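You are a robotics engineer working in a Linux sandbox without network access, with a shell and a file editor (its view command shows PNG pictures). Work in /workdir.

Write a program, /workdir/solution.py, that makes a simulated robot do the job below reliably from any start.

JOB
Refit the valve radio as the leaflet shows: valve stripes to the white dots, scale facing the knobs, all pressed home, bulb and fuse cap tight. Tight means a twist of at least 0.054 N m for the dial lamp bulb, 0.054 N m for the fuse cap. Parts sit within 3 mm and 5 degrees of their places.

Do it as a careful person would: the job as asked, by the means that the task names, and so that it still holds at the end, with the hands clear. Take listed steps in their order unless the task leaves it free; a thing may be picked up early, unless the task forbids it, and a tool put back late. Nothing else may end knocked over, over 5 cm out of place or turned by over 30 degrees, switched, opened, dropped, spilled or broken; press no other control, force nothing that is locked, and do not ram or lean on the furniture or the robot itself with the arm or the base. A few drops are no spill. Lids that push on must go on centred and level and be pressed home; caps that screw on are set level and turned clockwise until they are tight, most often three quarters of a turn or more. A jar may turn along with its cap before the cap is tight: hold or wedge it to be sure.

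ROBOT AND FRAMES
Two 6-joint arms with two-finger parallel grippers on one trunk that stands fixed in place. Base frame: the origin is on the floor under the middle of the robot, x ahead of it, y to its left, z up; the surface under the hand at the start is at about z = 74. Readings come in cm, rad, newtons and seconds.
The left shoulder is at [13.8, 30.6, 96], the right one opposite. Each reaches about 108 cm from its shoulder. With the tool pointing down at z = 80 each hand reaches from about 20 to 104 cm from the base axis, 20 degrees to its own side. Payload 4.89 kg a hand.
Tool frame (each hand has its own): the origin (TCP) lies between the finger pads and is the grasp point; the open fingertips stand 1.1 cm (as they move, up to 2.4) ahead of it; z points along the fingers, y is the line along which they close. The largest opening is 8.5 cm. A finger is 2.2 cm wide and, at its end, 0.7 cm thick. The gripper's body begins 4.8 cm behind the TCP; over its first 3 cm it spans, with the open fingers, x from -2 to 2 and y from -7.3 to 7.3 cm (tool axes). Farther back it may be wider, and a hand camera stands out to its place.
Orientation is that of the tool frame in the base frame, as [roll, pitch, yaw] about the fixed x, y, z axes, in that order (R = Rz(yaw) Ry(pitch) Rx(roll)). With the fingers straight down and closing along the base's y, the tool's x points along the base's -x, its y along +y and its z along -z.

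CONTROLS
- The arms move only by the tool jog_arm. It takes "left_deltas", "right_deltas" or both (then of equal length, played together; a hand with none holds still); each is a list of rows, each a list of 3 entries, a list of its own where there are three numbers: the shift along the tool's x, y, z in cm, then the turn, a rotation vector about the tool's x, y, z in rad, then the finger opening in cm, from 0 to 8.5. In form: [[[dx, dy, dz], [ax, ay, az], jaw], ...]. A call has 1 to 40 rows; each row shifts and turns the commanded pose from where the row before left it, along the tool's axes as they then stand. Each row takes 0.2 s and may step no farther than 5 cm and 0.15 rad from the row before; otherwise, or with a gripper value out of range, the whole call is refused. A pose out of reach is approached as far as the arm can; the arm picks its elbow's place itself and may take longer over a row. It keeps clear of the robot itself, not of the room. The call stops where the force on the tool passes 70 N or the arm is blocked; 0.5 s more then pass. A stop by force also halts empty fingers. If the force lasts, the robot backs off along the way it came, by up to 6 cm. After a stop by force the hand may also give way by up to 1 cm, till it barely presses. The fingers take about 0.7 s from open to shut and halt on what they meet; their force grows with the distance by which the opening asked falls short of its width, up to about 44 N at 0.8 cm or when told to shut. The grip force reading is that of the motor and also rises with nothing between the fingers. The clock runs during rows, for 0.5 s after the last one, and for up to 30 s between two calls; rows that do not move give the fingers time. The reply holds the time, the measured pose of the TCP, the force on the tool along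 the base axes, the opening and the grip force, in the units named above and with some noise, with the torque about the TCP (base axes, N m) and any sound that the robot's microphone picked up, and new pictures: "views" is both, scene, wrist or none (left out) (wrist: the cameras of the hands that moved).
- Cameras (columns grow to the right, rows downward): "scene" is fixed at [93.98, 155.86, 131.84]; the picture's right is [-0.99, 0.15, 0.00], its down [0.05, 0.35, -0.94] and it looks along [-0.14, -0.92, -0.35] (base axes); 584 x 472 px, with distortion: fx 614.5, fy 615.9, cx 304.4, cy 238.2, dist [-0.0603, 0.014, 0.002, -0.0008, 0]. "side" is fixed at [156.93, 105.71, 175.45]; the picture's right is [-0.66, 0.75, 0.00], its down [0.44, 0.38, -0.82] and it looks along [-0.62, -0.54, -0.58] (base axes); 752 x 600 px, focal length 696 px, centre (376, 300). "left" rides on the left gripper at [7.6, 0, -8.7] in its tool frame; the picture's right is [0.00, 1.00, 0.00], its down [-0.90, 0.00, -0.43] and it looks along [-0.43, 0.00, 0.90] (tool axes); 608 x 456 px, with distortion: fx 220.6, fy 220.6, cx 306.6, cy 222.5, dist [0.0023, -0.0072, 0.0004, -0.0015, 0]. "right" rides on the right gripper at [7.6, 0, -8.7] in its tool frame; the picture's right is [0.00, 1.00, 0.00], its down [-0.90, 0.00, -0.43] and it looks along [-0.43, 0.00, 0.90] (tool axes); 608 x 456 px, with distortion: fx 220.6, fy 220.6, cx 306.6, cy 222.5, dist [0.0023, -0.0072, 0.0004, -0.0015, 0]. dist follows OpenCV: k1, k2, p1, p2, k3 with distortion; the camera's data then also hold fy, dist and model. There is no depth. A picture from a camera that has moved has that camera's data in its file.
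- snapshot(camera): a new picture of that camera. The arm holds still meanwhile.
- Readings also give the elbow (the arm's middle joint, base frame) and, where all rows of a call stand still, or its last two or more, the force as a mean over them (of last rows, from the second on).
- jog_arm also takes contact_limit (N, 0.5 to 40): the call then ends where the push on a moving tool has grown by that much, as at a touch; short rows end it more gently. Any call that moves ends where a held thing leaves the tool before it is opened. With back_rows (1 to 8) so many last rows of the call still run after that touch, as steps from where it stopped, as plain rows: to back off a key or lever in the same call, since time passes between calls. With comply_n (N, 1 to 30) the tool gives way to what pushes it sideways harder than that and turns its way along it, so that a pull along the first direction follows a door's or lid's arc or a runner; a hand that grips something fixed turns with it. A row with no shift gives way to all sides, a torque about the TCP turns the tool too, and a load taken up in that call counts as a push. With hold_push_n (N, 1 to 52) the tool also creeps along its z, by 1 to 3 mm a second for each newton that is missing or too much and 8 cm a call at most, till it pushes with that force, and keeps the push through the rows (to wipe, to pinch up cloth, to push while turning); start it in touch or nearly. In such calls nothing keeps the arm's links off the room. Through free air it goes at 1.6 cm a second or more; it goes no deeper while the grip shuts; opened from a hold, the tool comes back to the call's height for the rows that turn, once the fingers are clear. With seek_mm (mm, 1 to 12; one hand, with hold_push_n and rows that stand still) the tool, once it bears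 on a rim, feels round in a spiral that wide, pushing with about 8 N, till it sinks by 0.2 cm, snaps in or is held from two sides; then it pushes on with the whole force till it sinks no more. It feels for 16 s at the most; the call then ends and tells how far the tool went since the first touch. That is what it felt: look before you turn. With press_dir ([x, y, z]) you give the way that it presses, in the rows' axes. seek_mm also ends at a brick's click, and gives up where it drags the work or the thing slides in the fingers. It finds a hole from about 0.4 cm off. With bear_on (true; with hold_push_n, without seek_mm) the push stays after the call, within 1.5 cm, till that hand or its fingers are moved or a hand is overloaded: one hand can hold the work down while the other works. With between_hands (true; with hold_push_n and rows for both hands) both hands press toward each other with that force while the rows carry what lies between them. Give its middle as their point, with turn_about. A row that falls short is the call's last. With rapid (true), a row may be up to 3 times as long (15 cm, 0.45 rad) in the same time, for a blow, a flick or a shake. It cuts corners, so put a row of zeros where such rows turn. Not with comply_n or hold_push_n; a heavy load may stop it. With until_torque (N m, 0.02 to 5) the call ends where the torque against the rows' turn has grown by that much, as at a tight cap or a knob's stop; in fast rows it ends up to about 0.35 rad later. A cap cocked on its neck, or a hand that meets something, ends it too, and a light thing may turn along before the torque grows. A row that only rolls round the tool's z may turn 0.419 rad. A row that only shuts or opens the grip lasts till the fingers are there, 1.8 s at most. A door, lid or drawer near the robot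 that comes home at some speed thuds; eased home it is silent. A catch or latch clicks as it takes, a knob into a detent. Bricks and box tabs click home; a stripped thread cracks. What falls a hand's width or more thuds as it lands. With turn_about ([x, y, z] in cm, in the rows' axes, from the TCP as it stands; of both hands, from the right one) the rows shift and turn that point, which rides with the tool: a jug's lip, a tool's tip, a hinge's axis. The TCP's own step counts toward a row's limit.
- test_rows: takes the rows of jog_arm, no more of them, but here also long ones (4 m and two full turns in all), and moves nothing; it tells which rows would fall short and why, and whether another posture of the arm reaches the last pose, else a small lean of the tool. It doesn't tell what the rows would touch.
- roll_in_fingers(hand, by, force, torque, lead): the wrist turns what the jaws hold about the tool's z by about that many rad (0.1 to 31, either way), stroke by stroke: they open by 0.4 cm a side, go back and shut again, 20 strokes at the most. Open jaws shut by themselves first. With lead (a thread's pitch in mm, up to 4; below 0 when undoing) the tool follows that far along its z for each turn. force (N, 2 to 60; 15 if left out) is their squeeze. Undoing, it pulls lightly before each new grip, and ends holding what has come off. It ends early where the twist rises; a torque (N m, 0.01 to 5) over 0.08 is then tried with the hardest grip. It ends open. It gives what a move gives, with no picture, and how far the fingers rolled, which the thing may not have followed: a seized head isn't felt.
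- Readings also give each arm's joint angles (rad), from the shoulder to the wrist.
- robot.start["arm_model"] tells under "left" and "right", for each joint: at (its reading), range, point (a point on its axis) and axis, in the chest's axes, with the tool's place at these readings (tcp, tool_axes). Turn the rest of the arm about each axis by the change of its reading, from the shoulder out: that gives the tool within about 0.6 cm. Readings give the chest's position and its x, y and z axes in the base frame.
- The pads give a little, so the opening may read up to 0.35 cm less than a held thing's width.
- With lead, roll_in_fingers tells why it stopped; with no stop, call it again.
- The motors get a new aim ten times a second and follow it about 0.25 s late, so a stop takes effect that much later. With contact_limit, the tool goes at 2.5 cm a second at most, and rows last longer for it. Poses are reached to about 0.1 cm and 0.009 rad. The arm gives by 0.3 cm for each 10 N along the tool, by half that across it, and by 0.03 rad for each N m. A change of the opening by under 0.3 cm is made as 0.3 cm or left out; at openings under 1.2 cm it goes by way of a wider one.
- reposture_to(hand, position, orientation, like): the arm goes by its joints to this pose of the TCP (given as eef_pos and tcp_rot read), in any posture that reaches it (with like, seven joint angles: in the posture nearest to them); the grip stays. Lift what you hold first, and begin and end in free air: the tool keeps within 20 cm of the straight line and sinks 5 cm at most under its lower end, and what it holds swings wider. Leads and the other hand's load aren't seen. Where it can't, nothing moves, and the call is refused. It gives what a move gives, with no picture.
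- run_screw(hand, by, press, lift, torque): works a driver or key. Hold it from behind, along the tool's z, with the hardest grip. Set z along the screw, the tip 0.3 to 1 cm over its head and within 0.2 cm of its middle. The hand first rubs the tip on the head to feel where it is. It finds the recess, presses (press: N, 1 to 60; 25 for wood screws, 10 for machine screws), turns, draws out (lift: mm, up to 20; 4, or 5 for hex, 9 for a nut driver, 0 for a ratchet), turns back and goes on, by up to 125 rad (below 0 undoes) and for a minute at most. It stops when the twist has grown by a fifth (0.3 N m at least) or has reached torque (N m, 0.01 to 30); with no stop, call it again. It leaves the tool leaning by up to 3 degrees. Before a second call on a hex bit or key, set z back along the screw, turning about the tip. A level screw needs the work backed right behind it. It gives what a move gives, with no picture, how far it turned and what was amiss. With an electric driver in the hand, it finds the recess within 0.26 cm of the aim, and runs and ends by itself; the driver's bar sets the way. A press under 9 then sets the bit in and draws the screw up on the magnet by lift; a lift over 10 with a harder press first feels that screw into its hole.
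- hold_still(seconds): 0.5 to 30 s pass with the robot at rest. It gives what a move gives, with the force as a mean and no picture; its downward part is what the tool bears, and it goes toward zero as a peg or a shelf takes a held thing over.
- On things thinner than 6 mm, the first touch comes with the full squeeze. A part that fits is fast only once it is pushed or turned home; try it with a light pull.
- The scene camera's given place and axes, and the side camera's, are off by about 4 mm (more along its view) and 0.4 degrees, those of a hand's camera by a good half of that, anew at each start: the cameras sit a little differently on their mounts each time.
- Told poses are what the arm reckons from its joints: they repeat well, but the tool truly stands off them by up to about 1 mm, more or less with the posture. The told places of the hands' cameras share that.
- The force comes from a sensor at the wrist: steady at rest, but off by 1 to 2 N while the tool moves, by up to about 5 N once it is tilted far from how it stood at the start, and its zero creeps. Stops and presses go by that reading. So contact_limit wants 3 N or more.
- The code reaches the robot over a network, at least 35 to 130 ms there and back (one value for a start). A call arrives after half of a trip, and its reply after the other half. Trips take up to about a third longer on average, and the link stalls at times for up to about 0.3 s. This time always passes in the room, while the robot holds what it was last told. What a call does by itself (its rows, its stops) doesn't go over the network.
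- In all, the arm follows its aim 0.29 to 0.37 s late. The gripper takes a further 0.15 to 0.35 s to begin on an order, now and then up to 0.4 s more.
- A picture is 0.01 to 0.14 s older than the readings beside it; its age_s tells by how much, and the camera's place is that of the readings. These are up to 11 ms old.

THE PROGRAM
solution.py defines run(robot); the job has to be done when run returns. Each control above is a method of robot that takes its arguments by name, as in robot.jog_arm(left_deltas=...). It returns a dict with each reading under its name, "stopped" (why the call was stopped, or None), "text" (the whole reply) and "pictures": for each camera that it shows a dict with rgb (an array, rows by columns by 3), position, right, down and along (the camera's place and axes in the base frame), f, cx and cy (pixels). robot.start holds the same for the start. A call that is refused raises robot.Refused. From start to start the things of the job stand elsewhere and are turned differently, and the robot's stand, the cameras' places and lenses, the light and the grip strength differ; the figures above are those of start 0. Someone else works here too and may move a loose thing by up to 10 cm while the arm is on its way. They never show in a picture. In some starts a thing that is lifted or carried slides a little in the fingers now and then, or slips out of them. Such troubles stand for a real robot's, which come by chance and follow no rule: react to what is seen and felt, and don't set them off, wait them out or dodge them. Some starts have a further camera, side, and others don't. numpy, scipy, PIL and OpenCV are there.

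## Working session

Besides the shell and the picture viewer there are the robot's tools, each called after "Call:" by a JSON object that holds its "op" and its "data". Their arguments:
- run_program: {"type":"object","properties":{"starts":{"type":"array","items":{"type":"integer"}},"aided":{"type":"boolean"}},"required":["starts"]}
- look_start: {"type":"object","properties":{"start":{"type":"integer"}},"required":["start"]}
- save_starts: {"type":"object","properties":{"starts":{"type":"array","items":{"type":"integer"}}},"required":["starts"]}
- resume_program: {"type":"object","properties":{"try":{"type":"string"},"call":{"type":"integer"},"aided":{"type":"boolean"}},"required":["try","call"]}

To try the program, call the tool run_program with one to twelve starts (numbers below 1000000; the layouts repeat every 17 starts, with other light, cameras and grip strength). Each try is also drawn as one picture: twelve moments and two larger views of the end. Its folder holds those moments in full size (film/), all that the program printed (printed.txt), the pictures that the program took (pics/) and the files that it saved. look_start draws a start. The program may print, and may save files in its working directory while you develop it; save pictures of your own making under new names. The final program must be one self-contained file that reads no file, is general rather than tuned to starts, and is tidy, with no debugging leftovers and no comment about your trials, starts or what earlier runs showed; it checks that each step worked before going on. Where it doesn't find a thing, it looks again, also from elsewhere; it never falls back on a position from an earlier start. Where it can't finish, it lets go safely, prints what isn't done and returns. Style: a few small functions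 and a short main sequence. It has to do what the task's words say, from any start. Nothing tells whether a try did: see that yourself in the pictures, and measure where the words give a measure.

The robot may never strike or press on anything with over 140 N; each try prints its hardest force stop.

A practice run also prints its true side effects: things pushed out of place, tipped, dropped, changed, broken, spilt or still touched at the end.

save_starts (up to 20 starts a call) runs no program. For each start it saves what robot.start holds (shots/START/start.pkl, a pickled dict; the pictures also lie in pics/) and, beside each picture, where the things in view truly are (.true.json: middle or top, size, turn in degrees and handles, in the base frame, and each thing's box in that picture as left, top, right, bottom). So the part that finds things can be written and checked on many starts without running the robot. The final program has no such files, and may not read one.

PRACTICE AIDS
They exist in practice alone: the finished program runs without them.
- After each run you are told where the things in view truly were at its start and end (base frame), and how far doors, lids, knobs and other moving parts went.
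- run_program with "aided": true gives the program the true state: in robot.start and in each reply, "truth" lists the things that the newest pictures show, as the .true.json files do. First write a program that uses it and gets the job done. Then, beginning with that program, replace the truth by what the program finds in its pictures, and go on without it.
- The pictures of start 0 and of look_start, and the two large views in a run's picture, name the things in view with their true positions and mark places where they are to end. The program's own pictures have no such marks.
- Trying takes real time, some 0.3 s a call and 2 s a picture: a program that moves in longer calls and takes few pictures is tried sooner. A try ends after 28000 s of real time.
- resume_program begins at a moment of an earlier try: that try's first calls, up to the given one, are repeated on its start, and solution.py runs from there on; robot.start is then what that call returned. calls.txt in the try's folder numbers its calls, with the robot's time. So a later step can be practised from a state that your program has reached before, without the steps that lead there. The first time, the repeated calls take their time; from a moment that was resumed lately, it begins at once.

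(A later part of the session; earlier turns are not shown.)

```bash
cd /workdir && cat src/70_handling.py
```

```text
# ---------------------------------------------------------------- deciding where a part goes next

def seat_move(bench, part, options):
    """The best of the grasps with which the part can go straight into its seat."""
    if part.kind.symmetry and not part.roll_known:
        return None
    if part.kind.symmetry and not part.kind.square:
        options = [replace(grasp, cost=grasp.cost + (1 + grasp.hold[1, 0]) / 2 * (part.kind.symmetry == 1))
                   for grasp in options if grasp.hold[2, 2] < -0.9]
    return next(pairings(bench.solids(part), bench.hand.side, [grasp for grasp in options if grasp.firm], bench.seats(part)), None)


def staging_move(bench, part, options, goals, onward, away, limit):
    """The best move to one of the goals; its cost, which must be below the limit, includes that of the onward moves from there."""
    side, solids, best, tried = bench.hand.side, bench.solids(part), None, []
    goals = [T for T in goals if bench.has_room(part, T, -0.8) and (away is None or np.linalg.norm(T[:3, 3] - away) > 12)]
    costs = np.array([1 + 0.2 * max(0, np.linalg.norm((T[:3, 3] - shoulder(side))[:2]) - 82) for T in goals])
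    for move in pairings(solids, side, options, goals, costs):
        if move.cost > limit or len(tried) > (5 if best else 14):
            break
        if not any(move.goal is T for T in tried):
            tried.append(move.goal)
            here = part.T, part.roll_known
            part.T, part.roll_known = move.goal, True
            further = grasps(solids, side, part)
            for step in onward:
                after = step(bench, part, further)
                if after and move.cost + after.cost < limit:
                    best, limit = replace(move, cost=move.cost + after.cost), move.cost + after.cost - 0.3
                if after:
                    break
            part.T, part.roll_known = here
    return best


def hole_move(bench, part, options, away=None, limit=20.0):
    """The same for standing the part in one of the trays' places."""
    holes = [T @ turn(Z * roll) for T in bench.stands(part) for roll in compass({"coil can": 4, "scale": 1}.get(part.name, 12))]
    if part.name == "capacitor" and not part.roll_known:
        options = [grasp for grasp in options if shows_pins(grasp)] or options
    return staging_move(bench, part, options, holes, [seat_move], away, limit)


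def shows_pins(grasp):
    eye = apply(grasp.hold, CAMERA[:3, 3])
    return np.hypot(eye[0], eye[1]) > 1.6 * eye[2]


def rest_move(bench, part, options, T, away=None, limit=20.0):
    """The same for laying the part, now at T, down elsewhere, turned about the upright only."""
    tilt = pose(rotation=T[:3, :3]) @ shift(z=-part.kind.height / 2)
    resting = shift(z=-min(apply(tilt, piece)[:, 2].min() for piece in part.kind.pieces)) @ tilt
    goals = [flat(*spot, yaw) @ resting for spot in bench.free_spots(part) for yaw in compass(12)]
    return staging_move(bench, part, options, goals, [seat_move, hole_move], away, limit)


def next_move(bench, part, options, T, away=None):
    """The first move on the cheapest way to the part's seat, and whether it ends there."""
    best = direct = seat_move(bench, part, options) if away is None else None
    if part.kind.pins or not best and not is_upright(T):
        best = hole_move(bench, part, options, away, best.cost - 1 if best else 20.0) or best
    if not (is_upright(T) and part.kind.pins):
        best = rest_move(bench, part, options, T, away, best.cost - 1.5 if best else 20.0) or best
    return best, best is direct


# ---------------------------------------------------------------- picking and placing

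def close_in(bench, part, grasp, views):
    """Brings the open fingers over the part and corrects its pose by one more picture; tells whether the grasp still has room."""
    hand = bench.hand
    hand.jaw = grasp.width + 2 * grasp.slack
    travel(bench, backed_off(part.T @ grasp.hold, HOVER))
    view = hand.look()
    bench.track(view)
    solids = bench.solids(part)
    T = refit(views + [view], part.kind, part.T, solids, rolling=False)[0]
    if gap(T, part.T)[0] > 0.6 or is_missing(view, part.kind, T, solids):
        raise Trouble("it is no longer where it was")
    part.T = T
    return approach_clearance(solids, hand.side, (T @ grasp.hold)[None], hand.jaw)[0] > -0.05


def pick(bench, part, grasp):
    """Lifts the part; tells whether it came free."""
    hand, tool = bench.hand, part.T @ grasp.hold
    hand.line(backed_off(tool, HOVER - 1), rest=1)
    hand.settle(backed_off(tool, HOVER - 1))
    if hand.play(between(hand.tool, backed_off(tool, 1.5), 0.5) + between(backed_off(tool, 1.5), tool, 0.25), contact_limit=6):
        hand.settle(tool)
    short = gap(hand.tool, tool)[0]
    if short < 0.35:
        hand.grip(grasp.width - 1.2)
    if short >= 0.35 or abs(hand.opening - grasp.width) > min(0.5, 0.7 * grasp.width):
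        part.snags += (tool,)
        hand.grip(grasp.width + 2 * grasp.slack)
        raise Trouble("the fingers did not close on it" if short < 0.35 else "the fingers met something on their way down")
    tool = backed_off(tool, short * (short > 0.1))
    bench.load, bench.grasp = part, replace(grasp, width=hand.opening, hold=inverse(part.T) @ tool, origin=tool)
    here, part.T = part.T, None
    if not hand.line(shift(z=1.6) @ tool, 0.3, contact_limit=10) and bench.is_holding():
        hand.line(tool, 0.3, contact_limit=6)
        let_go(bench, here)
        return False
    check_load(bench)
    hand.line(shift(z=HOVER) @ tool, 2.0)
    check_load(bench)
    return True


def check_load(bench):
    if not bench.is_holding():
        raise Trouble("it slipped out of the fingers")


def held_pose(view, kind, grasp):
    """Where the picture puts the held part, its height aside. It may have slid the way that is down, or was when it was taken."""
    start = view.tool @ inverse(grasp.hold)
    pivot = aimed(apply(view.tool, Z * (fingertip(grasp.width) - 1)), start[:3, 2], view.tool[:3, 1])
    ray, was_down = unit(pivot[:3, 3] - view.camera[:3, 3]), view.tool[:3, :3] @ -grasp.origin[2, :3]
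    slides = [(0.0, Z)] + list(itertools.product(np.arange(0.3, 1.6, 0.2), [-Z] + [was_down] * int(was_down[2] > -0.9)))
    fits = []
    for length, way in slides:
        place = lambda n, view=None: shift(*length * way) @ pivot @ shift(*n[:3]) @ turn((n[3], n[4], 0)) @ inverse(pivot) @ start
        n = fit_edges([view], kind.pieces, place, (0.01, 0.015, 0.015, 0.005, 0.005), (3, 2))[0]
        doubt = 4 * n[:3] @ n[:3] + (length > 0) * (0.15 + 0.03 * length + 0.1 * (way @ ray) ** 8)
        fits.append((edge_support(view, kind.pieces, place(n)) - doubt, shift(z=-length * way[2]) @ place(n)))
    return max(fits, key=lambda fit: fit[0])[1]


def measure_load(bench):
    """Corrects the hold, and the near fixtures, by a picture."""
    hand, part, grasp = bench.hand, bench.load, bench.grasp
    view, kind = hand.look(), part.kind
    check_load(bench)
    if min(kind.half) > 0.7:
        T = held_pose(view, kind, grasp)
        if kind.symmetry and not kind.square:
            roll = pin_roll([view], kind, T) if shows_pins(grasp) else stripe_roll([view], T) if kind.symmetry == 1 else None
            if roll is not None:
                T, part.roll_known = T @ turn(Z * roll), True
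        grasp.hold = inverse(T) @ view.tool
    bench.track(view)


def let_go(bench, T):
    hand = bench.hand
    bench.load.T, bench.load = T, None
    hand.grip(bench.grasp.width + 0.8)
    hand.play(between(hand.tool, backed_off(hand.tool, 1.5), 0.75) + between(backed_off(hand.tool, 1.5), backed_off(hand.tool, HOVER), 2.5))


def give_way(hand, force, torque, axis):
    """A small level move that eases the side force on the tool, and the twist about the upright through the point axis."""
    sideways = (0.02 * force[:2] * (abs(force[:2]) > 0.8)).clip(-0.08, 0.08)
    if axis is None:
        return shift(*sideways)
    twist = torque[2] + np.cross(hand.tool[:3, 3] - axis, force)[2] / 100
    twisted = abs(twist) > 0.04 + 0.1 * np.hypot(*hand.tool[:2, 2])
    return shift(*axis) @ flat(*sideways, 0, np.clip(0.1 * twist * twisted, -0.02, 0.02)) @ shift(*-axis)


def ease_down(hand, home, limit, rim=0.0, axis=None):
    """Lowers the tool toward the height home, giving way, till it snaps in or pushes with the limit. It is slow near home and rim.

    Gives the height over home at which it ends, and the way from the TCP to where it then bears."""
    snaps = hand.snaps
    for count in range(70):
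        force, torque, height = hand.force - hand.zero[0], hand.torque - hand.zero[1], hand.tool[2, 3] - home
        room = height if height < rim - 0.45 else height - rim
        if force[2] > limit or height < -0.7 or hand.snaps > snaps and force[2] > 10:
            break
        eased = give_way(hand, force, torque, axis) @ hand.tool
        if force[2] < 1.5 and room > 0.6:
            hand.line(shift(z=0.3 - room) @ eased, 0.2, rest=1, contact_limit=4)
        else:
            strained = count < 30 and (gap(eased, hand.tool)[1] > 0.01 or np.linalg.norm(force[:2]) > 4)
            hand.line(shift(z=-0.03 if strained else -np.clip(0.025 * (limit + 1 - force[2]), 0.1, 0.25)) @ eased, rest=1)
    hand.line(shift(z=0.022 * max(0, force[2] - 2)) @ hand.tool)
    return height, 100 * np.cross(Z, torque) / max(force[2], 1)


def hover(hand, tool):
    """Brings the tool to the pose from above, or as near as it gets without touching."""
    above = shift(z=max(0.0, hand.tool[2, 3] - tool[2, 3])) @ tool
    if hand.play(between(hand.tool, above, 1.0) + between(above, tool, 0.3) + [tool], contact_limit=5):
        hand.settle(tool)
    else:
        hand.line(shift(z=0.4) @ hand.tool)
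    hand.tare()


def feel_socket(bench, home):
    """Feels the pins into their holes, with a twist each way for a round part; tells whether they went in."""
    hand, kind = bench.hand, bench.load.kind
    sunk = hand.seek()
    level = max(hand.tool[2, 3] + sunk, home + bench.load.depth) - 0.42
    for twist in (0.2, -0.4) * (not kind.square):
        if hand.tool[2, 3] > level:
            axis = shift(*(hand.tool @ inverse(bench.grasp.hold))[:3, 3])
            turns = [axis @ turn(Z * angle) @ inverse(axis) @ hand.tool for angle in np.linspace(0, twist, 1 + int(abs(twist) / 0.033))]
            if not hand.bear([hand.tool] * 5 + turns, 9, until_torque=0.15) or hand.tool[2, 3] < level + 0.15:
                hand.seek()
    return hand.tool[2, 3] < level


def probes(bench, goal, keyed):
    """Offsets (x, y, roll) to try in turn where the held part does not find its place at once."""
    kind, grasp = bench.load.kind, bench.grasp
    across = unit((goal @ grasp.hold)[:3, 1] * (1, 1, 0))
    along = np.cross(Z, across)
    sizes = [(Z, roll) for roll in {1: (0.3,), 2: (0.4, 0.8, 1.2, 1.55)}[kind.symmetry]] if keyed and not kind.square else []
    sizes += [(across, 0.15), (along, 0.15)] * (kind.half[0] > 5) + [(along, 0.3), (across, 0.3)]
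    sizes += [(along, 0.75), (along, 1.2)] * int(grasp.origin[2, :3] @ (goal @ grasp.hold)[2, :3] < 0.9)
    offsets = [sign * size * way for way, size in sizes for sign in (1, -1)]
    tools = np.array([nudged(goal, offset) @ grasp.hold for offset in offsets])
    room = approach_clearance(bench.solids(), bench.hand.side, shift(z=0.5) @ tools, grasp.width + 0.6)
    return [offset for offset, free in zip(offsets, room) if free > -0.1]


def set_in(bench, goal, depth, free, touch, push):
    """Feels the held part into the place at goal, where a miss would stop it depth higher, and pushes it down.

    It may sit lower in the fingers than is known. The scale tries away from an end that is caught."""
    hand, kind, hold = bench.hand, bench.load.kind, bench.grasp.hold
    keyed = len(kind.pins) > 1 and bench.covers("deck", goal[:3, 3])
    home, offset, around = (goal @ hold)[2, 3], np.zeros(3), probes(bench, goal, keyed)
    for _ in range(len(around) + 4):
        hover(hand, shift(z=free) @ nudged(goal, offset) @ hold)
        end = 0.0
        if keyed:
            is_in = feel_socket(bench, home)
        else:
            height, lever = ease_down(hand, home, touch, depth)
            is_in, end = -0.6 < height < depth - 0.45 or not depth, lever @ goal[:3, 0] * (kind.half[0] > 5)
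            if height >= depth - 0.45 > 0 and kind.half[0] < 5:
                hand.seek()
                is_in = "sank" in hand.stopped and hand.tool[2, 3] > home - 0.6
        check_load(bench)
        if is_in:
            ease_down(hand, home, push, axis=(hand.tool @ inverse(hold))[:3, 3] if keyed else None)
            return
        free = max(free, hand.tool[2, 3] - home + 0.4)
        hand.line(shift(z=home + free - hand.tool[2, 3]) @ hand.tool, 0.5)
        if abs(end) <= 5 and not around:
            break
        offset = offset - 0.14 * np.sign(end) * goal[:3, 0] if abs(end) > 5 else around.pop(0)
    raise Trouble("it did not go in")


def from_above(bench, part, height, opening, rolls=(0,), tilt=0.0):
    """A roomy tool pose that has the fingertips at this height of the seated part, or None."""
    side, solids = bench.hand.side, bench.solids(*[other for other in bench.parts if other.place == part.place])
    tools = np.array([bench.seats(part)[0] @ flat(0, 0, height, yaw) @ turn(X * (np.pi + tilt)) @ shift(z=-fingertip(opening))
                      for yaw in compass(36)])
    room = np.min([approach_clearance(solids, side, tools @ turn(Z * roll), opening) for roll in rolls], 0)
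    wrist = backward(side, np.r_[tools, [bench.hand.tool]])[0][:, 5]
    room[wrist[:-1] - max(rolls) < -ROLL_LIMIT] = -1
    return tools[np.argmax(np.where(room > 0, room.clip(None, 1.0), -9) - 0.05 * abs(wrist[:-1] - wrist[-1]))] if room.max() > 0 else None


def feel_for(bench, part, goal, to_seat):
    """The numbers for set_in: depth, free height, touch and push force."""
    if to_seat:
        return part.depth, part.free, part.touch, part.touch if not part.pressed else 27 if bench.grasp.hold[2, 2] < -0.8 else 18
    sunk = 4.3 if part.name == "scale" else bench.floor(goal[None, :3, 3])[0] - goal[2, 3]
    return (sunk, sunk + 0.4, 3, 3) if sunk > 0.5 else (0, 0.6, 2.2, 2.2)


def deliver(bench, move, to_seat, away=None):
    """Takes the held part to the move's goal, or to another one if it turns out to sit otherwise in the fingers."""
    part, hand, solids = bench.load, bench.hand, bench.solids()
    for _ in range(3):
        frame = "deck" if to_seat else "tray" if bench.covers("tray", move.goal[:3, 3]) else "rack"
        feel, local = feel_for(bench, part, move.goal, to_seat), inverse(bench.frames[frame]) @ move.goal
        travel(bench, shift(z=feel[1] + 1.7) @ move.goal @ bench.grasp.hold)
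        if feel[0]:
            measure_load(bench)
        goal = bench.frames[frame] @ local
        if not part.kind.square and not (to_seat and part.kind.symmetry):
            goal = goal @ turn(Z * yaw_of(move.hold @ inverse(bench.grasp.hold)))
        tool = goal @ bench.grasp.hold
        if gap(tool, hand.tool)[1] < 0.3 and approach_clearance(solids, hand.side, tool[None], move.width + 0.6)[0] > -0.1:
            set_in(bench, goal, *feel)
            let_go(bench, goal)
            return to_seat
        move, to_seat = next_move(bench, part, [bench.grasp], goal, away)
        if move is None:
            break
    raise Trouble("there is no place to which this hold can take it")


def put_back(bench):
    """Sets the held part down where it was taken from."""
    hand, part, grasp = bench.hand, bench.load, bench.grasp
    goal = grasp.origin @ inverse(grasp.hold)
    feel = feel_for(bench, part, goal, gap(goal, bench.seats(part)[0])[0] < 1.5)
    travel(bench, shift(z=feel[1] + 1.7) @ grasp.origin)
    try:
        set_in(bench, goal, *feel)
    except Trouble:
        ease_down(hand, grasp.origin[2, 3], 3)
    let_go(bench, goal)


# ---------------------------------------------------------------- freeing a part that can't be grasped

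def drag_tools(bench, part, start, stroke):
    """A pose in which the shut fingertips bear on the lying part's top, and which stays clear over the stroke."""
    kind, side = part.kind, bench.hand.side
    point = apply(start, Z * (kind.height / 2 + (0.6 if len(kind.bands) < 2 else -0.6) * bool(kind.pins)))
    point[2] = 2 * point[2] - bench.floor(point)
    if not kind.square and abs(unit(stroke) @ start[:3, 2]) < 0.5:
        point -= unit(stroke) * min(0.5, np.linalg.norm(stroke) / 4)
    choices = list(itertools.product(np.radians((0, 15, 30, 40, 50, 60)), compass(24), (0, np.pi)))
    tools = np.array([shift(*point) @ turn(Z * yaw) @ turn(Y * -tilt) @ turn(X * np.pi) @ shift(1.1 * (tilt > 0), 0, -fingertip(0)) @ turn(Z * camera)
                      for tilt, yaw, camera in choices])
    room = np.min([approach_clearance(bench.solids(part), side, shift(*stroke * k - 0.15 * Z) @ tools, 0.0) for k in (0, 0.5, 1)], 0)
    costs = np.array([tilt for tilt, _, _ in choices]) + 0.3 * abs(tools[:, :3, 1] @ start[:3, 2]) + (0.5 - room).clip(0)
    costs += strain(backward(side, tools)[0]) / 3
    return tools[np.where(room > 0, costs, np.inf).argmin()] if (room > 0).any() else None


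def drag_ways(bench, part):
    """Lists of one or two straight legs, along and across the part or the rack, the shortest first."""
    own = np.arctan2(part.T[1, 2], part.T[0, 2])
    askew = (yaw_of(bench.frames["rack"]) - own + np.pi / 4) % (np.pi / 2) - np.pi / 4
    yaws = [own] + [own + askew] * int(abs(askew) > 0.03 and (part.kind.square or abs(askew) < 0.3))
    yaws += [yaw + np.pi / 2 for yaw in yaws] * part.kind.square
    both_ways = lambda *lengths: [0] + [sign * length for length in lengths for sign in (1, -1)]
    steps = itertools.product(both_ways(0.8, 1.5, 2.5, 4), both_ways(1.5, 3, 5, 7, 10, 13, 16, 19, 22, 25))
    for (a, b), yaw in itertools.product(sorted(steps, key=lambda step: 2.5 * abs(step[0]) + abs(step[1]))[1:], yaws):
        across, along = a * heading(yaw + np.pi / 2), b * heading(yaw)
        yield from [[across, along], [along, across]] if a and b else [[across + along]]


def drag_plan(bench, part):
    """The tool's pose, its stroke and the part's shift for the first leg of the shortest drag after which it can be grasped."""
    solids = bench.solids(part)
    gearing = lambda leg: 1 if part.kind.square or abs(unit(leg) @ part.T[:3, 2]) > 0.5 else 2
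    has_room = functools.cache(lambda *offset: bench.has_room(part, shift(*offset) @ part.T, 0.3))
    is_free = functools.cache(lambda *offset: any(grasp.slack > 0.3 for grasp in grasps(solids, bench.hand.side, replace(part, T=shift(*offset) @ part.T))))
    for legs in drag_ways(bench, part):
        stops = np.cumsum([0 * Z] + legs, 0)
        way = [T[:3, 3].round(1) for A, B in zip(stops, stops[1:]) for T in between(shift(*A), shift(*B), 1.5)]
        if bench.on_table(part.middle + stops[-1]) and all(has_room(*offset) for offset in way) and is_free(*way[-1]):
            strokes = [leg * gearing(leg) * min(1, (10 if gearing(leg) == 1 else 1.6) / np.linalg.norm(leg)) for leg in legs]
            tools = [drag_tools(bench, part, shift(*stop) @ part.T, stroke) for stop, stroke in zip(stops, strokes)]
            if all(tool is not None for tool in tools):
                return tools[0], strokes[0], strokes[0] / gearing(legs[0])
    return None


def drag(bench, part, tool, stroke, result):
    hand = bench.hand
    hand.jaw = 0.0
    travel(bench, shift(z=3) @ tool)
    hand.line(shift(z=0.6) @ tool, 1.0, rest=1)
    hand.tare()
    if hand.line(shift(z=-0.5) @ tool, 0.1, contact_limit=3):
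        raise Trouble("the fingertips did not find it")
    end = shift(*stroke) @ hand.tool
    hand.bear([hand.tool] * 3 + between(hand.tool, end, max(0.2, np.linalg.norm(stroke) / 30)) + [end] * 2, 3.5)
    part.T, part.roll_known = shift(*result) @ part.T, False
    hand.play(between(hand.tool, shift(z=0.6) @ hand.tool, 0.2) + [shift(z=3) @ hand.tool])


def in_the_way(bench, part):
    """Of the loose parts round it that were not moved for it yet, the nearest that can be grasped, or else the nearest of all."""
    apart = lambda other: np.linalg.norm((other.middle - part.middle)[:2])
    others = [other for other in bench.parts if other.T is not None and not other.fitted and other not in (part, *part.cleared)]
    others = sorted((other for other in others if apart(other) < 25), key=apart)
    return next((other for other in others if grasps(bench.solids(other), bench.hand.side, other)), others[0] if others else None)


def advance(bench, part, away=None):
    """Handles the part once: drags it free, clears a neighbour away or carries it on. Tells whether it is in its seat."""
    views = inspect(bench, part)
    for _ in range(3):
        options = grasps(bench.solids(part), bench.hand.side, part)
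        move, to_seat = next_move(bench, part, options, part.T, away)
        if not move or close_in(bench, part, move, views):
            break
    if move and pick(bench, part, move):
        return deliver(bench, move, to_seat, away)
    if move and gap(part.T, bench.seats(part)[0])[0] > 1.0:
        raise Trouble("it is held fast")
    if move:
        return True
    plan = None if is_upright(part.T) or len(options) > 30 else drag_plan(bench, part)
    if plan:
        drag(bench, part, *plan)
        return False
    other = in_the_way(bench, part) if away is None else None
    if other is None:
        raise Trouble("the fingers can't get at it")
    before = other.middle
    advance(bench, other, part.middle)
    part.cleared += (other,) * int(np.linalg.norm(other.middle - before) > 10.5)
    return False
```

```bash
cd /workdir && cat src/80_main.py; cat mk.sh dbg.py dbg_wraps.py
```

```text
# ---------------------------------------------------------------- making a part fast, and the main sequence

def press_home(bench, part):
    """Presses on the part's top with shut fingers, lightly where it only has to be felt."""
    hand, tools = bench.hand, (from_above(bench, part, part.kind.height, 0.0, tilt=tilt) for tilt in (0, 0.15, 0.3))
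    tool = next((tool for tool in tools if tool is not None), None)
    if tool is None:
        raise Trouble("the hand has no room over it")
    hand.grip(0.0)
    travel(bench, shift(z=2.5) @ tool)
    hover(hand, shift(z=1.3) @ tool)
    snaps = hand.snaps
    height, _ = ease_down(hand, tool[2, 3], 12 if part.pressed else 5)
    if part.pressed and height < 1.0:
        height, _ = ease_down(hand, tool[2, 3], 45)
    hand.line(shift(z=3) @ tool, 1.0)
    if hand.snaps == snaps and not -0.4 < height < 0.22:
        raise Trouble("it does not sit home")


def final_twist(hand, width):
    """Turns on slowly; tells whether the measured twist got well over what counts as tight."""
    hand.tare()
    hand.grip(width - 0.3)
    for _ in range(16):
        hand.play([hand.tool @ turn(Z * 0.03)] * 2)
        if hand.torque[2] - hand.zero[1][2] > 0.1:
            return True
    return False


def screw_tight(bench, part):
    """Screws in the part that rests on its holder, in strokes as long as the room round it allows."""
    hand, kind, width = bench.hand, part.kind, part.kind.widths[0]
    for stroke in (2.6, 2.0, 1.5, 1.1, 0.7):
        tool = from_above(bench, part, kind.grip[1] - 0.9, width + 1.0, np.arange(-0.1, stroke + 0.6, 0.15))
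        if tool is not None:
            break
    else:
        raise Trouble("the hand has no room to turn it")
    hand.jaw = width + 1.2
    travel(bench, shift(z=HOVER) @ tool)
    if likeness([hand.look()], kind, bench.seats(part)[0]) < 0.15:
        raise Trouble("it does not stand on its holder")
    if not hand.line(tool, 1.0, rest=1, contact_limit=6):
        raise Trouble("the fingers met something on their way down")
    hand.settle(tool)
    hand.jaw, tight = width + 0.9, False
    for _ in range(int(34 / stroke)):
        part.screwed += hand.roll(stroke)
        tight = bool(hand.stopped) and part.screwed > 6 and final_twist(hand, width)
        if tight or hand.stopped:
            break
        hand.grip(width + 0.9)
        hand.line(shift(z=hand.tool[2, 3] - tool[2, 3]) @ tool, rest=1)
    hand.grip(width + 1.0)
    hand.line(shift(z=HOVER) @ hand.tool, 2.0)
    if not tight:
        raise Trouble("it did not get tight")


def recover(bench):
    """Gets the hand empty and clear after a step went wrong."""
    hand, part = bench.hand, bench.load
    hand.play([hand.tool])
    if bench.is_holding():
        move = hole_move(bench, part, [bench.grasp])
        with contextlib.suppress(Trouble):
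            if move:
                deliver(bench, move, False, away=np.zeros(3))
        if bench.is_holding():
            put_back(bench)
    elif part:
        part.T, bench.load = lying(part.kind, *hand.tool[:2, 3], TABLE_Z + min(part.kind.half), 0), None
    hand.line(backed_off(hand.tool, max(0.0, 86 - hand.tool[2, 3])), 1.5)


def fit(bench, part):
    troubles = 0
    for _ in range(20):
        try:
            if bench.load:
                recover(bench)
            snaps = bench.hand.snaps
            if advance(bench, part):
                if part.name in ("bulb", "fuse cap"):
                    screw_tight(bench, part)
                elif bench.hand.snaps == snaps:
                    press_home(bench, part)
                part.fitted = True
                return
        except Trouble as trouble:
            print(f"{part.name}: {trouble}")
            troubles += 1
            try:
                recover(bench)
                if troubles % 3 == 0:
                    survey(bench)
            except Trouble as trouble:
                print(f"{part.name}: {trouble}")
    raise Trouble(f"the {part.name} could not be fitted")


def run(robot):
    bench = None
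    try:
        bench = overview([Hand(robot, "left"), Hand(robot, "right")])
        calibrate(bench)
        survey(bench)
        for part in bench.parts:
            fit(bench, part)
    except Trouble as trouble:
        print(f"Stopped: {trouble}.")
    if bench:
        bench.hand.line(shift(z=max(0.0, 100 - bench.hand.tool[2, 3])) @ bench.hand.tool)
        print("Not fitted:", ", ".join(part.name for part in bench.parts if not part.fitted) or "nothing")
#!/bin/bash
# ./mk.sh [options as python dict]  -> debug build;  ./mk.sh final -> clean build
if [ "$1" == "final" ]; then cat src/[0-8]*.py > solution.py; else
(cat src/[0-8]*.py; echo; echo; echo "OPT=dict($1)"; cat dbg.py $EXTRA) > solution.py; fi
python -c "import ast;ast.parse(open('solution.py').read())"
# ---- development logging (not part of the final program)
import pickle,time,os,traceback,copy,io
np.set_printoptions(precision=2,suppress=True,linewidth=220)
def _off(r): return type(r).__name__=='Replay'
class _Rec:
    def __init__(s,robot,n=0):
        s.r,s.n,s.t,s.truth=robot,n,robot.start['time'],{}
        s.start,s.Refused=robot.start,robot.Refused
        s.f=open('log.pkl','wb') if not _off(robot) else None
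        s.put('start',{},robot.start)
    def put(s,name,kw,d):
        s.t=d.get('time',s.t)
        if d.get('truth') and name in('snapshot','start'):
            s.truth.update({k:t for k,t in s.truth.items()});names=[t['name'] for t in d['truth']]
            for i,t in enumerate(d['truth']): s.truth[t['name']+str(names[:i].count(t['name']))]=t
        s.last=d
        if s.f:
            e=dict(d);e['pictures']={k:dict(p,rgb=cv2.imencode('.png',np.ascontiguousarray(p['rgb']))[1].tobytes()) for k,p in (d.get('pictures') or {}).items()}
            pickle.dump((s.n,name,kw,e),s.f);s.f.flush()
    def __getattr__(s,name):
        def call(**kw):
            d=getattr(s.r,name)(**kw);s.n+=1;s.put(name,kw,d)
            x=[l for l in d.get('text','').split('\n') if l.startswith('heard')]
            if x: _log('   ',*x)
            return d
        return call
_R=None;_depth=[0];_LOG=None
def _log(*a):
    global _LOG
    line='%4d %4.0fs c%3.0f '%(_R.n,_R.t,time.process_time())+'  '*_depth[0]+' '.join(map(str,a))
    if _off(_R.r): print(line)
    else:
        _LOG=_LOG or open('log.txt','w');_LOG.write(line+'\n');_LOG.flush()
def _p(T):
    if T is None: return 'None'
    return '(%.2f %.2f %.2f %s)'%(*T[:3,3],('up yaw%.0f tilt%.1f'%(np.degrees(yaw_of(T)),np.degrees(np.arccos(min(1,T[2,2]))))) if T[2,2]>.9 else 'ax%.0f el%.0f'%(np.degrees(np.arctan2(T[1,2],T[0,2])),np.degrees(np.arcsin(T[2,2]))))
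def _g(m):
    if m is None: return 'None'
    return 'tilt%.0f z%.1f x%.1f w%.2f sl%.1f c%.1f goal%s'%(np.degrees(np.arccos(np.clip(-m.hold[2,2],-1,1))),m.hold[2,3],np.hypot(*m.hold[:2,3]),m.width,m.slack,m.cost,_p(m.goal))
def _wrap(name,before=None,after=None):
    f=globals().get(name) if '.' not in name else getattr(globals()[name.split('.')[0]],name.split('.')[1])
    if f is None: return
    def g(*a,**k):
        if before: _log(name,before(*a,**k))
        _depth[0]+=bool(before)
        try: r=f(*a,**k)
        except Trouble as e:
            if not getattr(e,'seen',0): _log('!!',name,e);e.seen=1
            raise
        finally: _depth[0]-=bool(before)
        if after: _log(name+' ->',after(r,*a,**k))
        return r
    if '.' in name: setattr(globals()[name.split('.')[0]],name.split('.')[1],g)
    else: globals()[name]=g
def _err(part):
    "nearest truth item of that name"
    if part.T is None: return ''
    key={'plug':'plug','fuse':'mains','bulb':'#','fuse cap':'#'}.get(part.name,part.name)
    c=[t for n,t in _R.truth.items() if key in n and 'centre' in t]
    if not c: return ''
    t=min(c,key=lambda t:np.linalg.norm(part.middle-t['centre']))
    return 'err%s tyaw%s ttilt%s'%(part.middle-t['centre'],t.get('yaw'),t.get('tilt'))
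def _dump(bench,tag):
    if _off(_R.r) and not os.environ.get('DUMP'): return
    r=bench.hand.robot;bench.hand.robot=None;rep=bench.hand.reply;bench.hand.reply=None
    d=dict(n=_R.n,hand=dict(bench.hand.__dict__),parts=[dict(p.__dict__,cleared=()) for p in bench.parts],rest={k:v for k,v in bench.__dict__.items() if k not in('hand','parts','load','grasp','gripped')})
    d['truth']=_R.truth
    if bench.load: d['load']=bench.parts.index(bench.load),dict(bench.grasp.__dict__)
    pickle.dump(d,open(f'{OPT.get("dir",".")}/state_{tag}.pkl','wb'));bench.hand.robot,bench.hand.reply=r,rep
def _restore(robot,f):
    d=pickle.load(open(f,'rb'));hand=Hand.__new__(Hand);hand.__dict__.update(d['hand']);hand.robot=robot
    if not _off(robot.r): hand.read(robot.start)
    bench=Bench(hand);bench.__dict__.update(d['rest'])
    for p,q in zip(bench.parts,d['parts']):
        for k in q:
            if k not in('place','home','depth','free','touch','pressed'): setattr(p,k,q[k])
    if 'load' in d: bench.load,bench.grasp=bench.parts[d['load'][0]],Grasp(**d['load'][1])
    robot.truth=d.get('truth',robot.truth);robot.n=d['n'];return bench
exec(open('/workdir/dbg_wraps.py').read())
_run=run
class _GiveUp(Exception): pass
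_troubles=[0];_recover=recover
def recover(*a,**k):
    _troubles[0]+=1
    try: _recover(*a,**k)
    finally:
        if _troubles[0]>=OPT.get('troubles',99): raise _GiveUp()
def run(robot):
    global _R
    _R=_Rec(robot)
    if not _off(robot): open('opt.txt','w').write(repr(OPT))
    try:
        if 'state' in OPT or 'only' in OPT or 'upto' in OPT:
            if 'state' in OPT: bench=_restore(_R,OPT['state'].replace('/workdir/','') if _off(robot) else OPT['state'])
            else:
                bench=overview([Hand(_R,'left'),Hand(_R,'right')]);calibrate(bench);survey(bench)
            only=OPT.get('only',range(OPT.get('upto',19)))
            if isinstance(only,dict): only=only.get(int((OPT.get('dir') or os.getcwd()).split('start')[-1].split('_')[0]),range(19))
            failed=[]
            for i,part in enumerate(bench.parts):
                if not part.fitted and i in only:
                    _troubles[0]=0
                    try: fit(bench,part)
                    except (Trouble,_GiveUp) as e: failed.append(part.name);_log('GAVE UP',part.name,e)
            print('failed',failed)
            bench.hand.line(shift(z=max(0.0, 100 - bench.hand.tool[2, 3])) @ bench.hand.tool)
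            _dump(bench,'end')
            if 'collect' in OPT: _collect(bench)
        else: _run(_R)
    except Exception: 
        print(traceback.format_exc()[-300:]);_log(traceback.format_exc())
    print('calls',_R.n,'time',_R.t,'cpu',round(time.process_time()))
def _collect(bench):
    names={'aerial':'aerial','coil can':'coil','capacitor':'capac','detector':'detector','output':'output','rectifier':'rectifier','mixer':'mixer','amplifier':'amplifier','plug':'plug','fuse':'mains'}
    pts=[(np.array(t['centre'],float),t['tilt']<30) for t in _R.start['truth'] if any(k in t['name'] for k in names.values())]
    pts+=[(p.middle,is_upright(p.T)) for p in (bench.parts[5],bench.parts[11],bench.parts[15],bench.parts[16]) if p.T is not None]
    for p in bench.parts:
        if p.T is not None and np.linalg.norm(p.middle-bench.frames['deck'][:3,3])>55: p.T=None
    for m,up in pts:
        side=unit((shoulder(bench.hand.side)-m)*(1,1,0))
        try: look_at(bench,m,Z*15+11*side if up else Z*18)
        except Trouble as e: _log('no look',m)
_wrap('overview',lambda h:'',lambda b,h:(b.hand.name,{k:_p(v) for k,v in b.frames.items()}))
_wrap('calibrate',None,lambda r,b:(b.hand.mount[:3,3],rotvec(b.hand.mount)*57.3,_p(b.frames['deck']),[(t['centre'],t['yaw']) for n,t in _R.truth.items() if 'chassis' in n]))
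_wrap('survey',lambda b,*a:'',lambda r,b,*a:({k:_p(v) for k,v in b.frames.items()},len(b.bystanders)))
_wrap('Bench.find_parts',None,lambda r,b,ps,*a:('\n'+' '*22).join(f'{p.name} {_p(p.T)} r{p.rating:.2f} {_err(p)}' for p in ps))
_wrap('inspect',lambda b,p:(_dump(b,'i%d'%_R.n),p.name)[1],lambda r,b,p:f'{_p(p.T)} roll_known {p.roll_known} {_err(p)}')
_nm=next_move
def next_move(b,*a,**k): _dump(b,'n%d'%_R.n);return _nm(b,*a,**k)
_wrap('next_move',None,lambda r,b,p,o,*a:f'{len(o)} options; {_g(r[0])} seat={r[1]}')
_wrap('close_in',None,lambda r,b,p,*a:f'{r} {_p(p.T)} {_err(p)}')
_wrap('Hand.seek',None,lambda r,h:'sunk %.2f at %s %s'%(r,h.tool[:3,3],h.stopped[:50]))
_wrap('feel_socket',None,lambda r,b,home:'%s H %.2f %s'%(r,b.hand.tool[2,3]-home,_p(b.hand.tool@inverse(b.grasp.hold))))
_wrap('put_back',lambda b:'')
_wrap('pick',lambda b,p,g:_g(g),lambda r,b,*a:f'{r} open {b.hand.opening}')
def _ml(b): _dump(b,'m%d'%_R.n);_ml.h=b.grasp.hold.copy();_ml.d=b.frames['deck'].copy();return ''
_wrap('measure_load',_ml,lambda r,b:f'hold change {(_ml.h@inverse(b.grasp.hold))[:3,3]} {rotvec(_ml.h@inverse(b.grasp.hold))*57.3} deck {(inverse(_ml.d)@b.frames["deck"])[:3,3]} {_err(replace(b.load,T=b.hand.tool@inverse(b.grasp.hold)))}')
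_wrap('set_in',lambda b,g,*a:(_p(g),np.round(a,2).tolist()))
_wrap('ease_down',None,lambda r,h,*a,**k:f'height {r[0]:.2f} lever {r[1][:2]} at {h.tool[:3,3]}')
_wrap('in_the_way',None,lambda r,*a:r and r.name)
_wrap('drag_plan',None,lambda r,*a:r and r[1:])
_wrap('drag',lambda *a:'')
_wrap('screw_tight',lambda *a:'',lambda r,b,p:f'ok {p.screwed:.1f}')
_wrap('recover',lambda *a:'')
def _fit(b,p): _dump(b,'%02d'%b.parts.index(p));return '#%d %s'%(b.parts.index(p),p.name)
_wrap('fit',_fit)
_wrap('Bench.find_fixtures',None,lambda r,b,*a:{k:np.round(v,2).tolist() for k,v in b.scores.items()})
_wrap('travel')
_wrap('press_home',lambda *a:'')
_wrap('stripe_roll',None,lambda r,v,T,*a:r if r is None else '%.0f -> %s'%(np.degrees(r),_p(T@turn(Z*r))))
_wrap('pin_roll',None,lambda r,v,k,T,*a:r if r is None else '%.0f -> %s'%(np.degrees(r),_p(T@turn(Z*r))))
```

```bash
cd /workdir && ls runs | tail -30 && for d in runs/029_*; do tail -2 $d/printed.txt | tr '\n' ' '; echo $d; done; cat fake.py; cat tf.py
```

```text
027_start12
027_start9
028_start11
028_start12
028_start14
028_start2
028_start3
028_start4
028_start8
028_start9
029_start34
029_start35
029_start36
029_start37
029_start38
029_start42
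029_start43
029_start45
029_start46
029_start47
029_start48
029_start49
030_start51
030_start52
030_start53
030_start59
030_start63
030_start64
030_start65
030_start66
failed [] calls 2355 time 3629.9 cpu 151 runs/029_start34
failed ['aerial'] calls 3115 time 4486.9 cpu 229 runs/029_start35
failed [] calls 1326 time 2218.7 cpu 94 runs/029_start36
failed ['scale', 'coil can', 'coil can', 'capacitor', 'bulb', 'detector', 'output', 'rectifier', 'mixer', 'amplifier', 'screening can', 'screening can', 'fuse', 'plug', 'fuse cap', 'knob', 'knob', 'knob'] calls 1679 time 2071.3 cpu 63 runs/029_start37
failed ['output', 'fuse'] calls 1941 time 3346.1 cpu 179 runs/029_start38
failed ['capacitor', 'mixer'] calls 2256 time 3277.3 cpu 146 runs/029_start42
failed ['coil can', 'detector'] calls 1602 time 2587.4 cpu 147 runs/029_start43
failed ['amplifier', 'fuse'] calls 2133 time 3313.1 cpu 176 runs/029_start45
failed [] calls 1453 time 2432.5 cpu 121 runs/029_start46
failed ['detector', 'mixer', 'fuse'] calls 1613 time 2564.5 cpu 127 runs/029_start47
failed ['output', 'fuse cap'] calls 2747 time 4078.3 cpu 277 runs/029_start48
failed ['aerial', 'screening can', 'screening can', 'fuse', 'plug', 'fuse cap', 'knob', 'knob', 'knob'] calls 1718 time 2601.6 cpu 203 runs/029_start49
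"kinematic dry run of the planning on the stored scenes"
from rp import *
import traceback
class Replay:
    class Refused(Exception): pass
    def __init__(s,side):
        s.T=aimed((60,40*side,116),-Z,-X);s.side=side;s.nm='left' if side>0 else 'right';s.jaw=8.5;s.t=0;s.bench=None;s.start=s.rep()
    def rep(s,stop=None):
        n=s.nm;return {'time':s.t,'stopped':stop,n+'_eef_pos':s.T[:3,3],n+'_tcp_rot':Rotation.from_matrix(s.T[:3,:3]).as_euler('xyz'),n+'_opening':s.jaw,n+'_grasp_force':0,n+'_wrist_force':np.zeros(3),n+'_torque':np.zeros(3),'pictures':{},'text':''}
    def jog_arm(s,**k):
        rows=k[s.nm+'_deltas'];assert 1<=len(rows)<=40
        for d,a,j in rows:
            assert np.linalg.norm(d)<=5 and np.linalg.norm(a)<=.15,(d,a)
            s.T=s.T@pose(d,Rotation.from_rotvec(a).as_matrix())
            if not backward(s.side,s.T[None])[1][0]: print('UNREACHABLE ROW',s.T[:3,3])
            s.jaw=j if j>=s.width else s.width
            if j>=s.width: s.width=0
        s.t+=.2*len(rows)+.6
        return s.rep()
    width=0
    def hold_still(s,seconds): s.t+=seconds;return s.rep()
def go(s,quiet=True):
    d=pk(f'v/scene{s}.pkl');side=1 if d['deck'][1,3]>0 else -1
    F=Replay(side);R=G['_Rec'](F);G['_R']=R;hand=Hand(R,F.nm);b=Bench(hand);F.bench=b
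    b.frames=dict(deck=d['deck'],rack=d['rack'],tray=d['tray'],spare=d['spare'],leaflet=d['leaf']);b.bystanders=[post(d['spare'],2.5,y,1.9,6) for y in(-9.2,0,9.2)]
    left=list(d['parts']);used=set()
    for p in b.parts:
        k=[i for i,q in enumerate(left) if q[0]==p.name]
        if k: p.T=left.pop(k[0])[1]
        else:
            for i,T in enumerate(b.stands(p)):
                if (p.name,i) not in used: used.add((p.name,i));p.T=T;break
    feet = [apply(T, patch(0, 0, *FIXTURES[name][3:])) for name, T in b.frames.items()]
    b.rim = cv2.convexHull(np.float32(np.vstack(feet + [part.middle for part in b.parts if part.T is not None])[:, :2]))
    ev=[];log=[]
    if quiet: G['_log']=lambda *a:(log.append(a),ev.append('!'+str(a[2])[-14:]) if a[:2]==('!!','') else 0)
    def inspect(bench,part):
        if len(ev)>9 or len(ev)>1 and ev[-1]==ev[-2] and ev[-1][0]=='!': raise KeyError
        look_at(bench,part.middle,Z*18)
        if part.kind.square or not part.kind.symmetry or is_upright(part.T)==(part.kind.symmetry==1): part.roll_known=True
        return []
    def ease_down(hand,home,*a,**k): hand.line(shift(z=home-hand.tool[2,3])@hand.tool);return 0,np.zeros(3)
    def close_in(bench,part,grasp,views): F.width=0;hand.jaw=grasp.width+2*grasp.slack;travel(bench,backed_off(part.T@grasp.hold,HOVER));return True
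    def measure_load(bench):
        if bench.load.name=='capacitor' and shows_pins(bench.grasp): bench.load.roll_known=True
    def drag(bench,part,tool,stroke,result):
        hand.jaw=0;travel(bench,shift(z=3)@tool);hand.line(shift(*stroke)@hand.tool);part.T,part.roll_known=shift(*result)@part.T,False;ev.append('drag%.0f'%np.linalg.norm(result))
    def pick(bench,part,grasp):
        ev.append('%s%.0f'%(part.name[:3] if part is not cur else '',np.degrees(np.arccos(np.clip(-grasp.hold[2,2],-1,1)))))
        F.width=0;hand.jaw=grasp.width+2*grasp.slack;travel(bench,backed_off(part.T@grasp.hold,HOVER));hand.line(part.T@grasp.hold);F.width=grasp.width;hand.grip(grasp.width-1.2)
        bench.load,bench.grasp,part.T=part,replace(grasp,width=hand.opening,origin=hand.tool),None;hand.line(shift(z=HOVER)@hand.tool);return True
    def screw(bench,part):
        for stroke in (2.6,2.0,1.5,1.1,0.7,0):
            if from_above(bench,part,part.kind.grip[1]-.9,part.kind.widths[0]+1,np.arange(-.1,stroke+.6,.15)) is not None: break
        ev.append('s%.1f'%stroke)
    def press(bench,part):
        if all(from_above(bench,part,part.kind.height,0.,tilt=t) is None for t in(0,.15,.3)): ev.append('nopress')
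    Hand.look=lambda s:None;Bench.track=lambda s,v:None
    G.update(inspect=inspect,close_in=close_in,feel_socket=lambda b,h:True,ease_down=ease_down,measure_load=measure_load,drag=drag,pick=pick,screw_tight=screw,press_home=press,survey=lambda b:None)
    out=[];t0=time.process_time()
    for cur in b.parts:
        del ev[:];first=[(p.T,p.fitted) for p in b.parts],b.frames,b.bystanders,b.rim,side
        try: fit(b,cur)
        except (Trouble,KeyError) as e: pickle.dump(first,open(f'v/f_{s}_{b.parts.index(cur)}.pkl','wb'));ev.append('FAIL');cur.T=b.seats(cur)[0];cur.fitted=True;b.load=None
        if ev!=['0']: out.append(cur.name[:3]+':'+','.join(ev[:6]+ev[6:][-1:]))
    print(s,*out,'t%.0f cpu%.0f'%(F.t,time.process_time()-t0),flush=True)
    return b
G['print']=lambda *a:G['_log']('!!','',*a)
def load(s,i):
    L,fr,by,rim,side=pk(f'v/f_{s}_{i}.pkl');F=Replay(side);G['_R']=G['_Rec'](F);b=Bench(Hand(G['_R'],F.nm));b.frames,b.bystanders,b.rim=fr,by,rim
    for p,(T,f) in zip(b.parts,L): p.T,p.fitted=T,f
    return b,b.parts[i]
if __name__=='__main__':
    for s in sys.argv[1:]:
        try: go(int(s.strip('v')),'v' not in s)
        except Exception: traceback.print_exc()
from fake import *
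from top import top
ims=[]
for f in sorted(glob.glob('v/f_*')):
    s,i=map(int,f[4:-4].split('_'));b,p=load(s,i);ims.append(top(b,p,f'{s} {i} {p.name}'))
while len(ims)%4: ims.append(ims[0]*0)
cv2.imwrite('v/a.png',np.vstack([np.hstack(ims[k:k+4]) for k in range(0,len(ims),4)]))
```

```bash
cd /workdir && ./mk.sh "upto=19,troubles=4"
```

```text
(no output)
```

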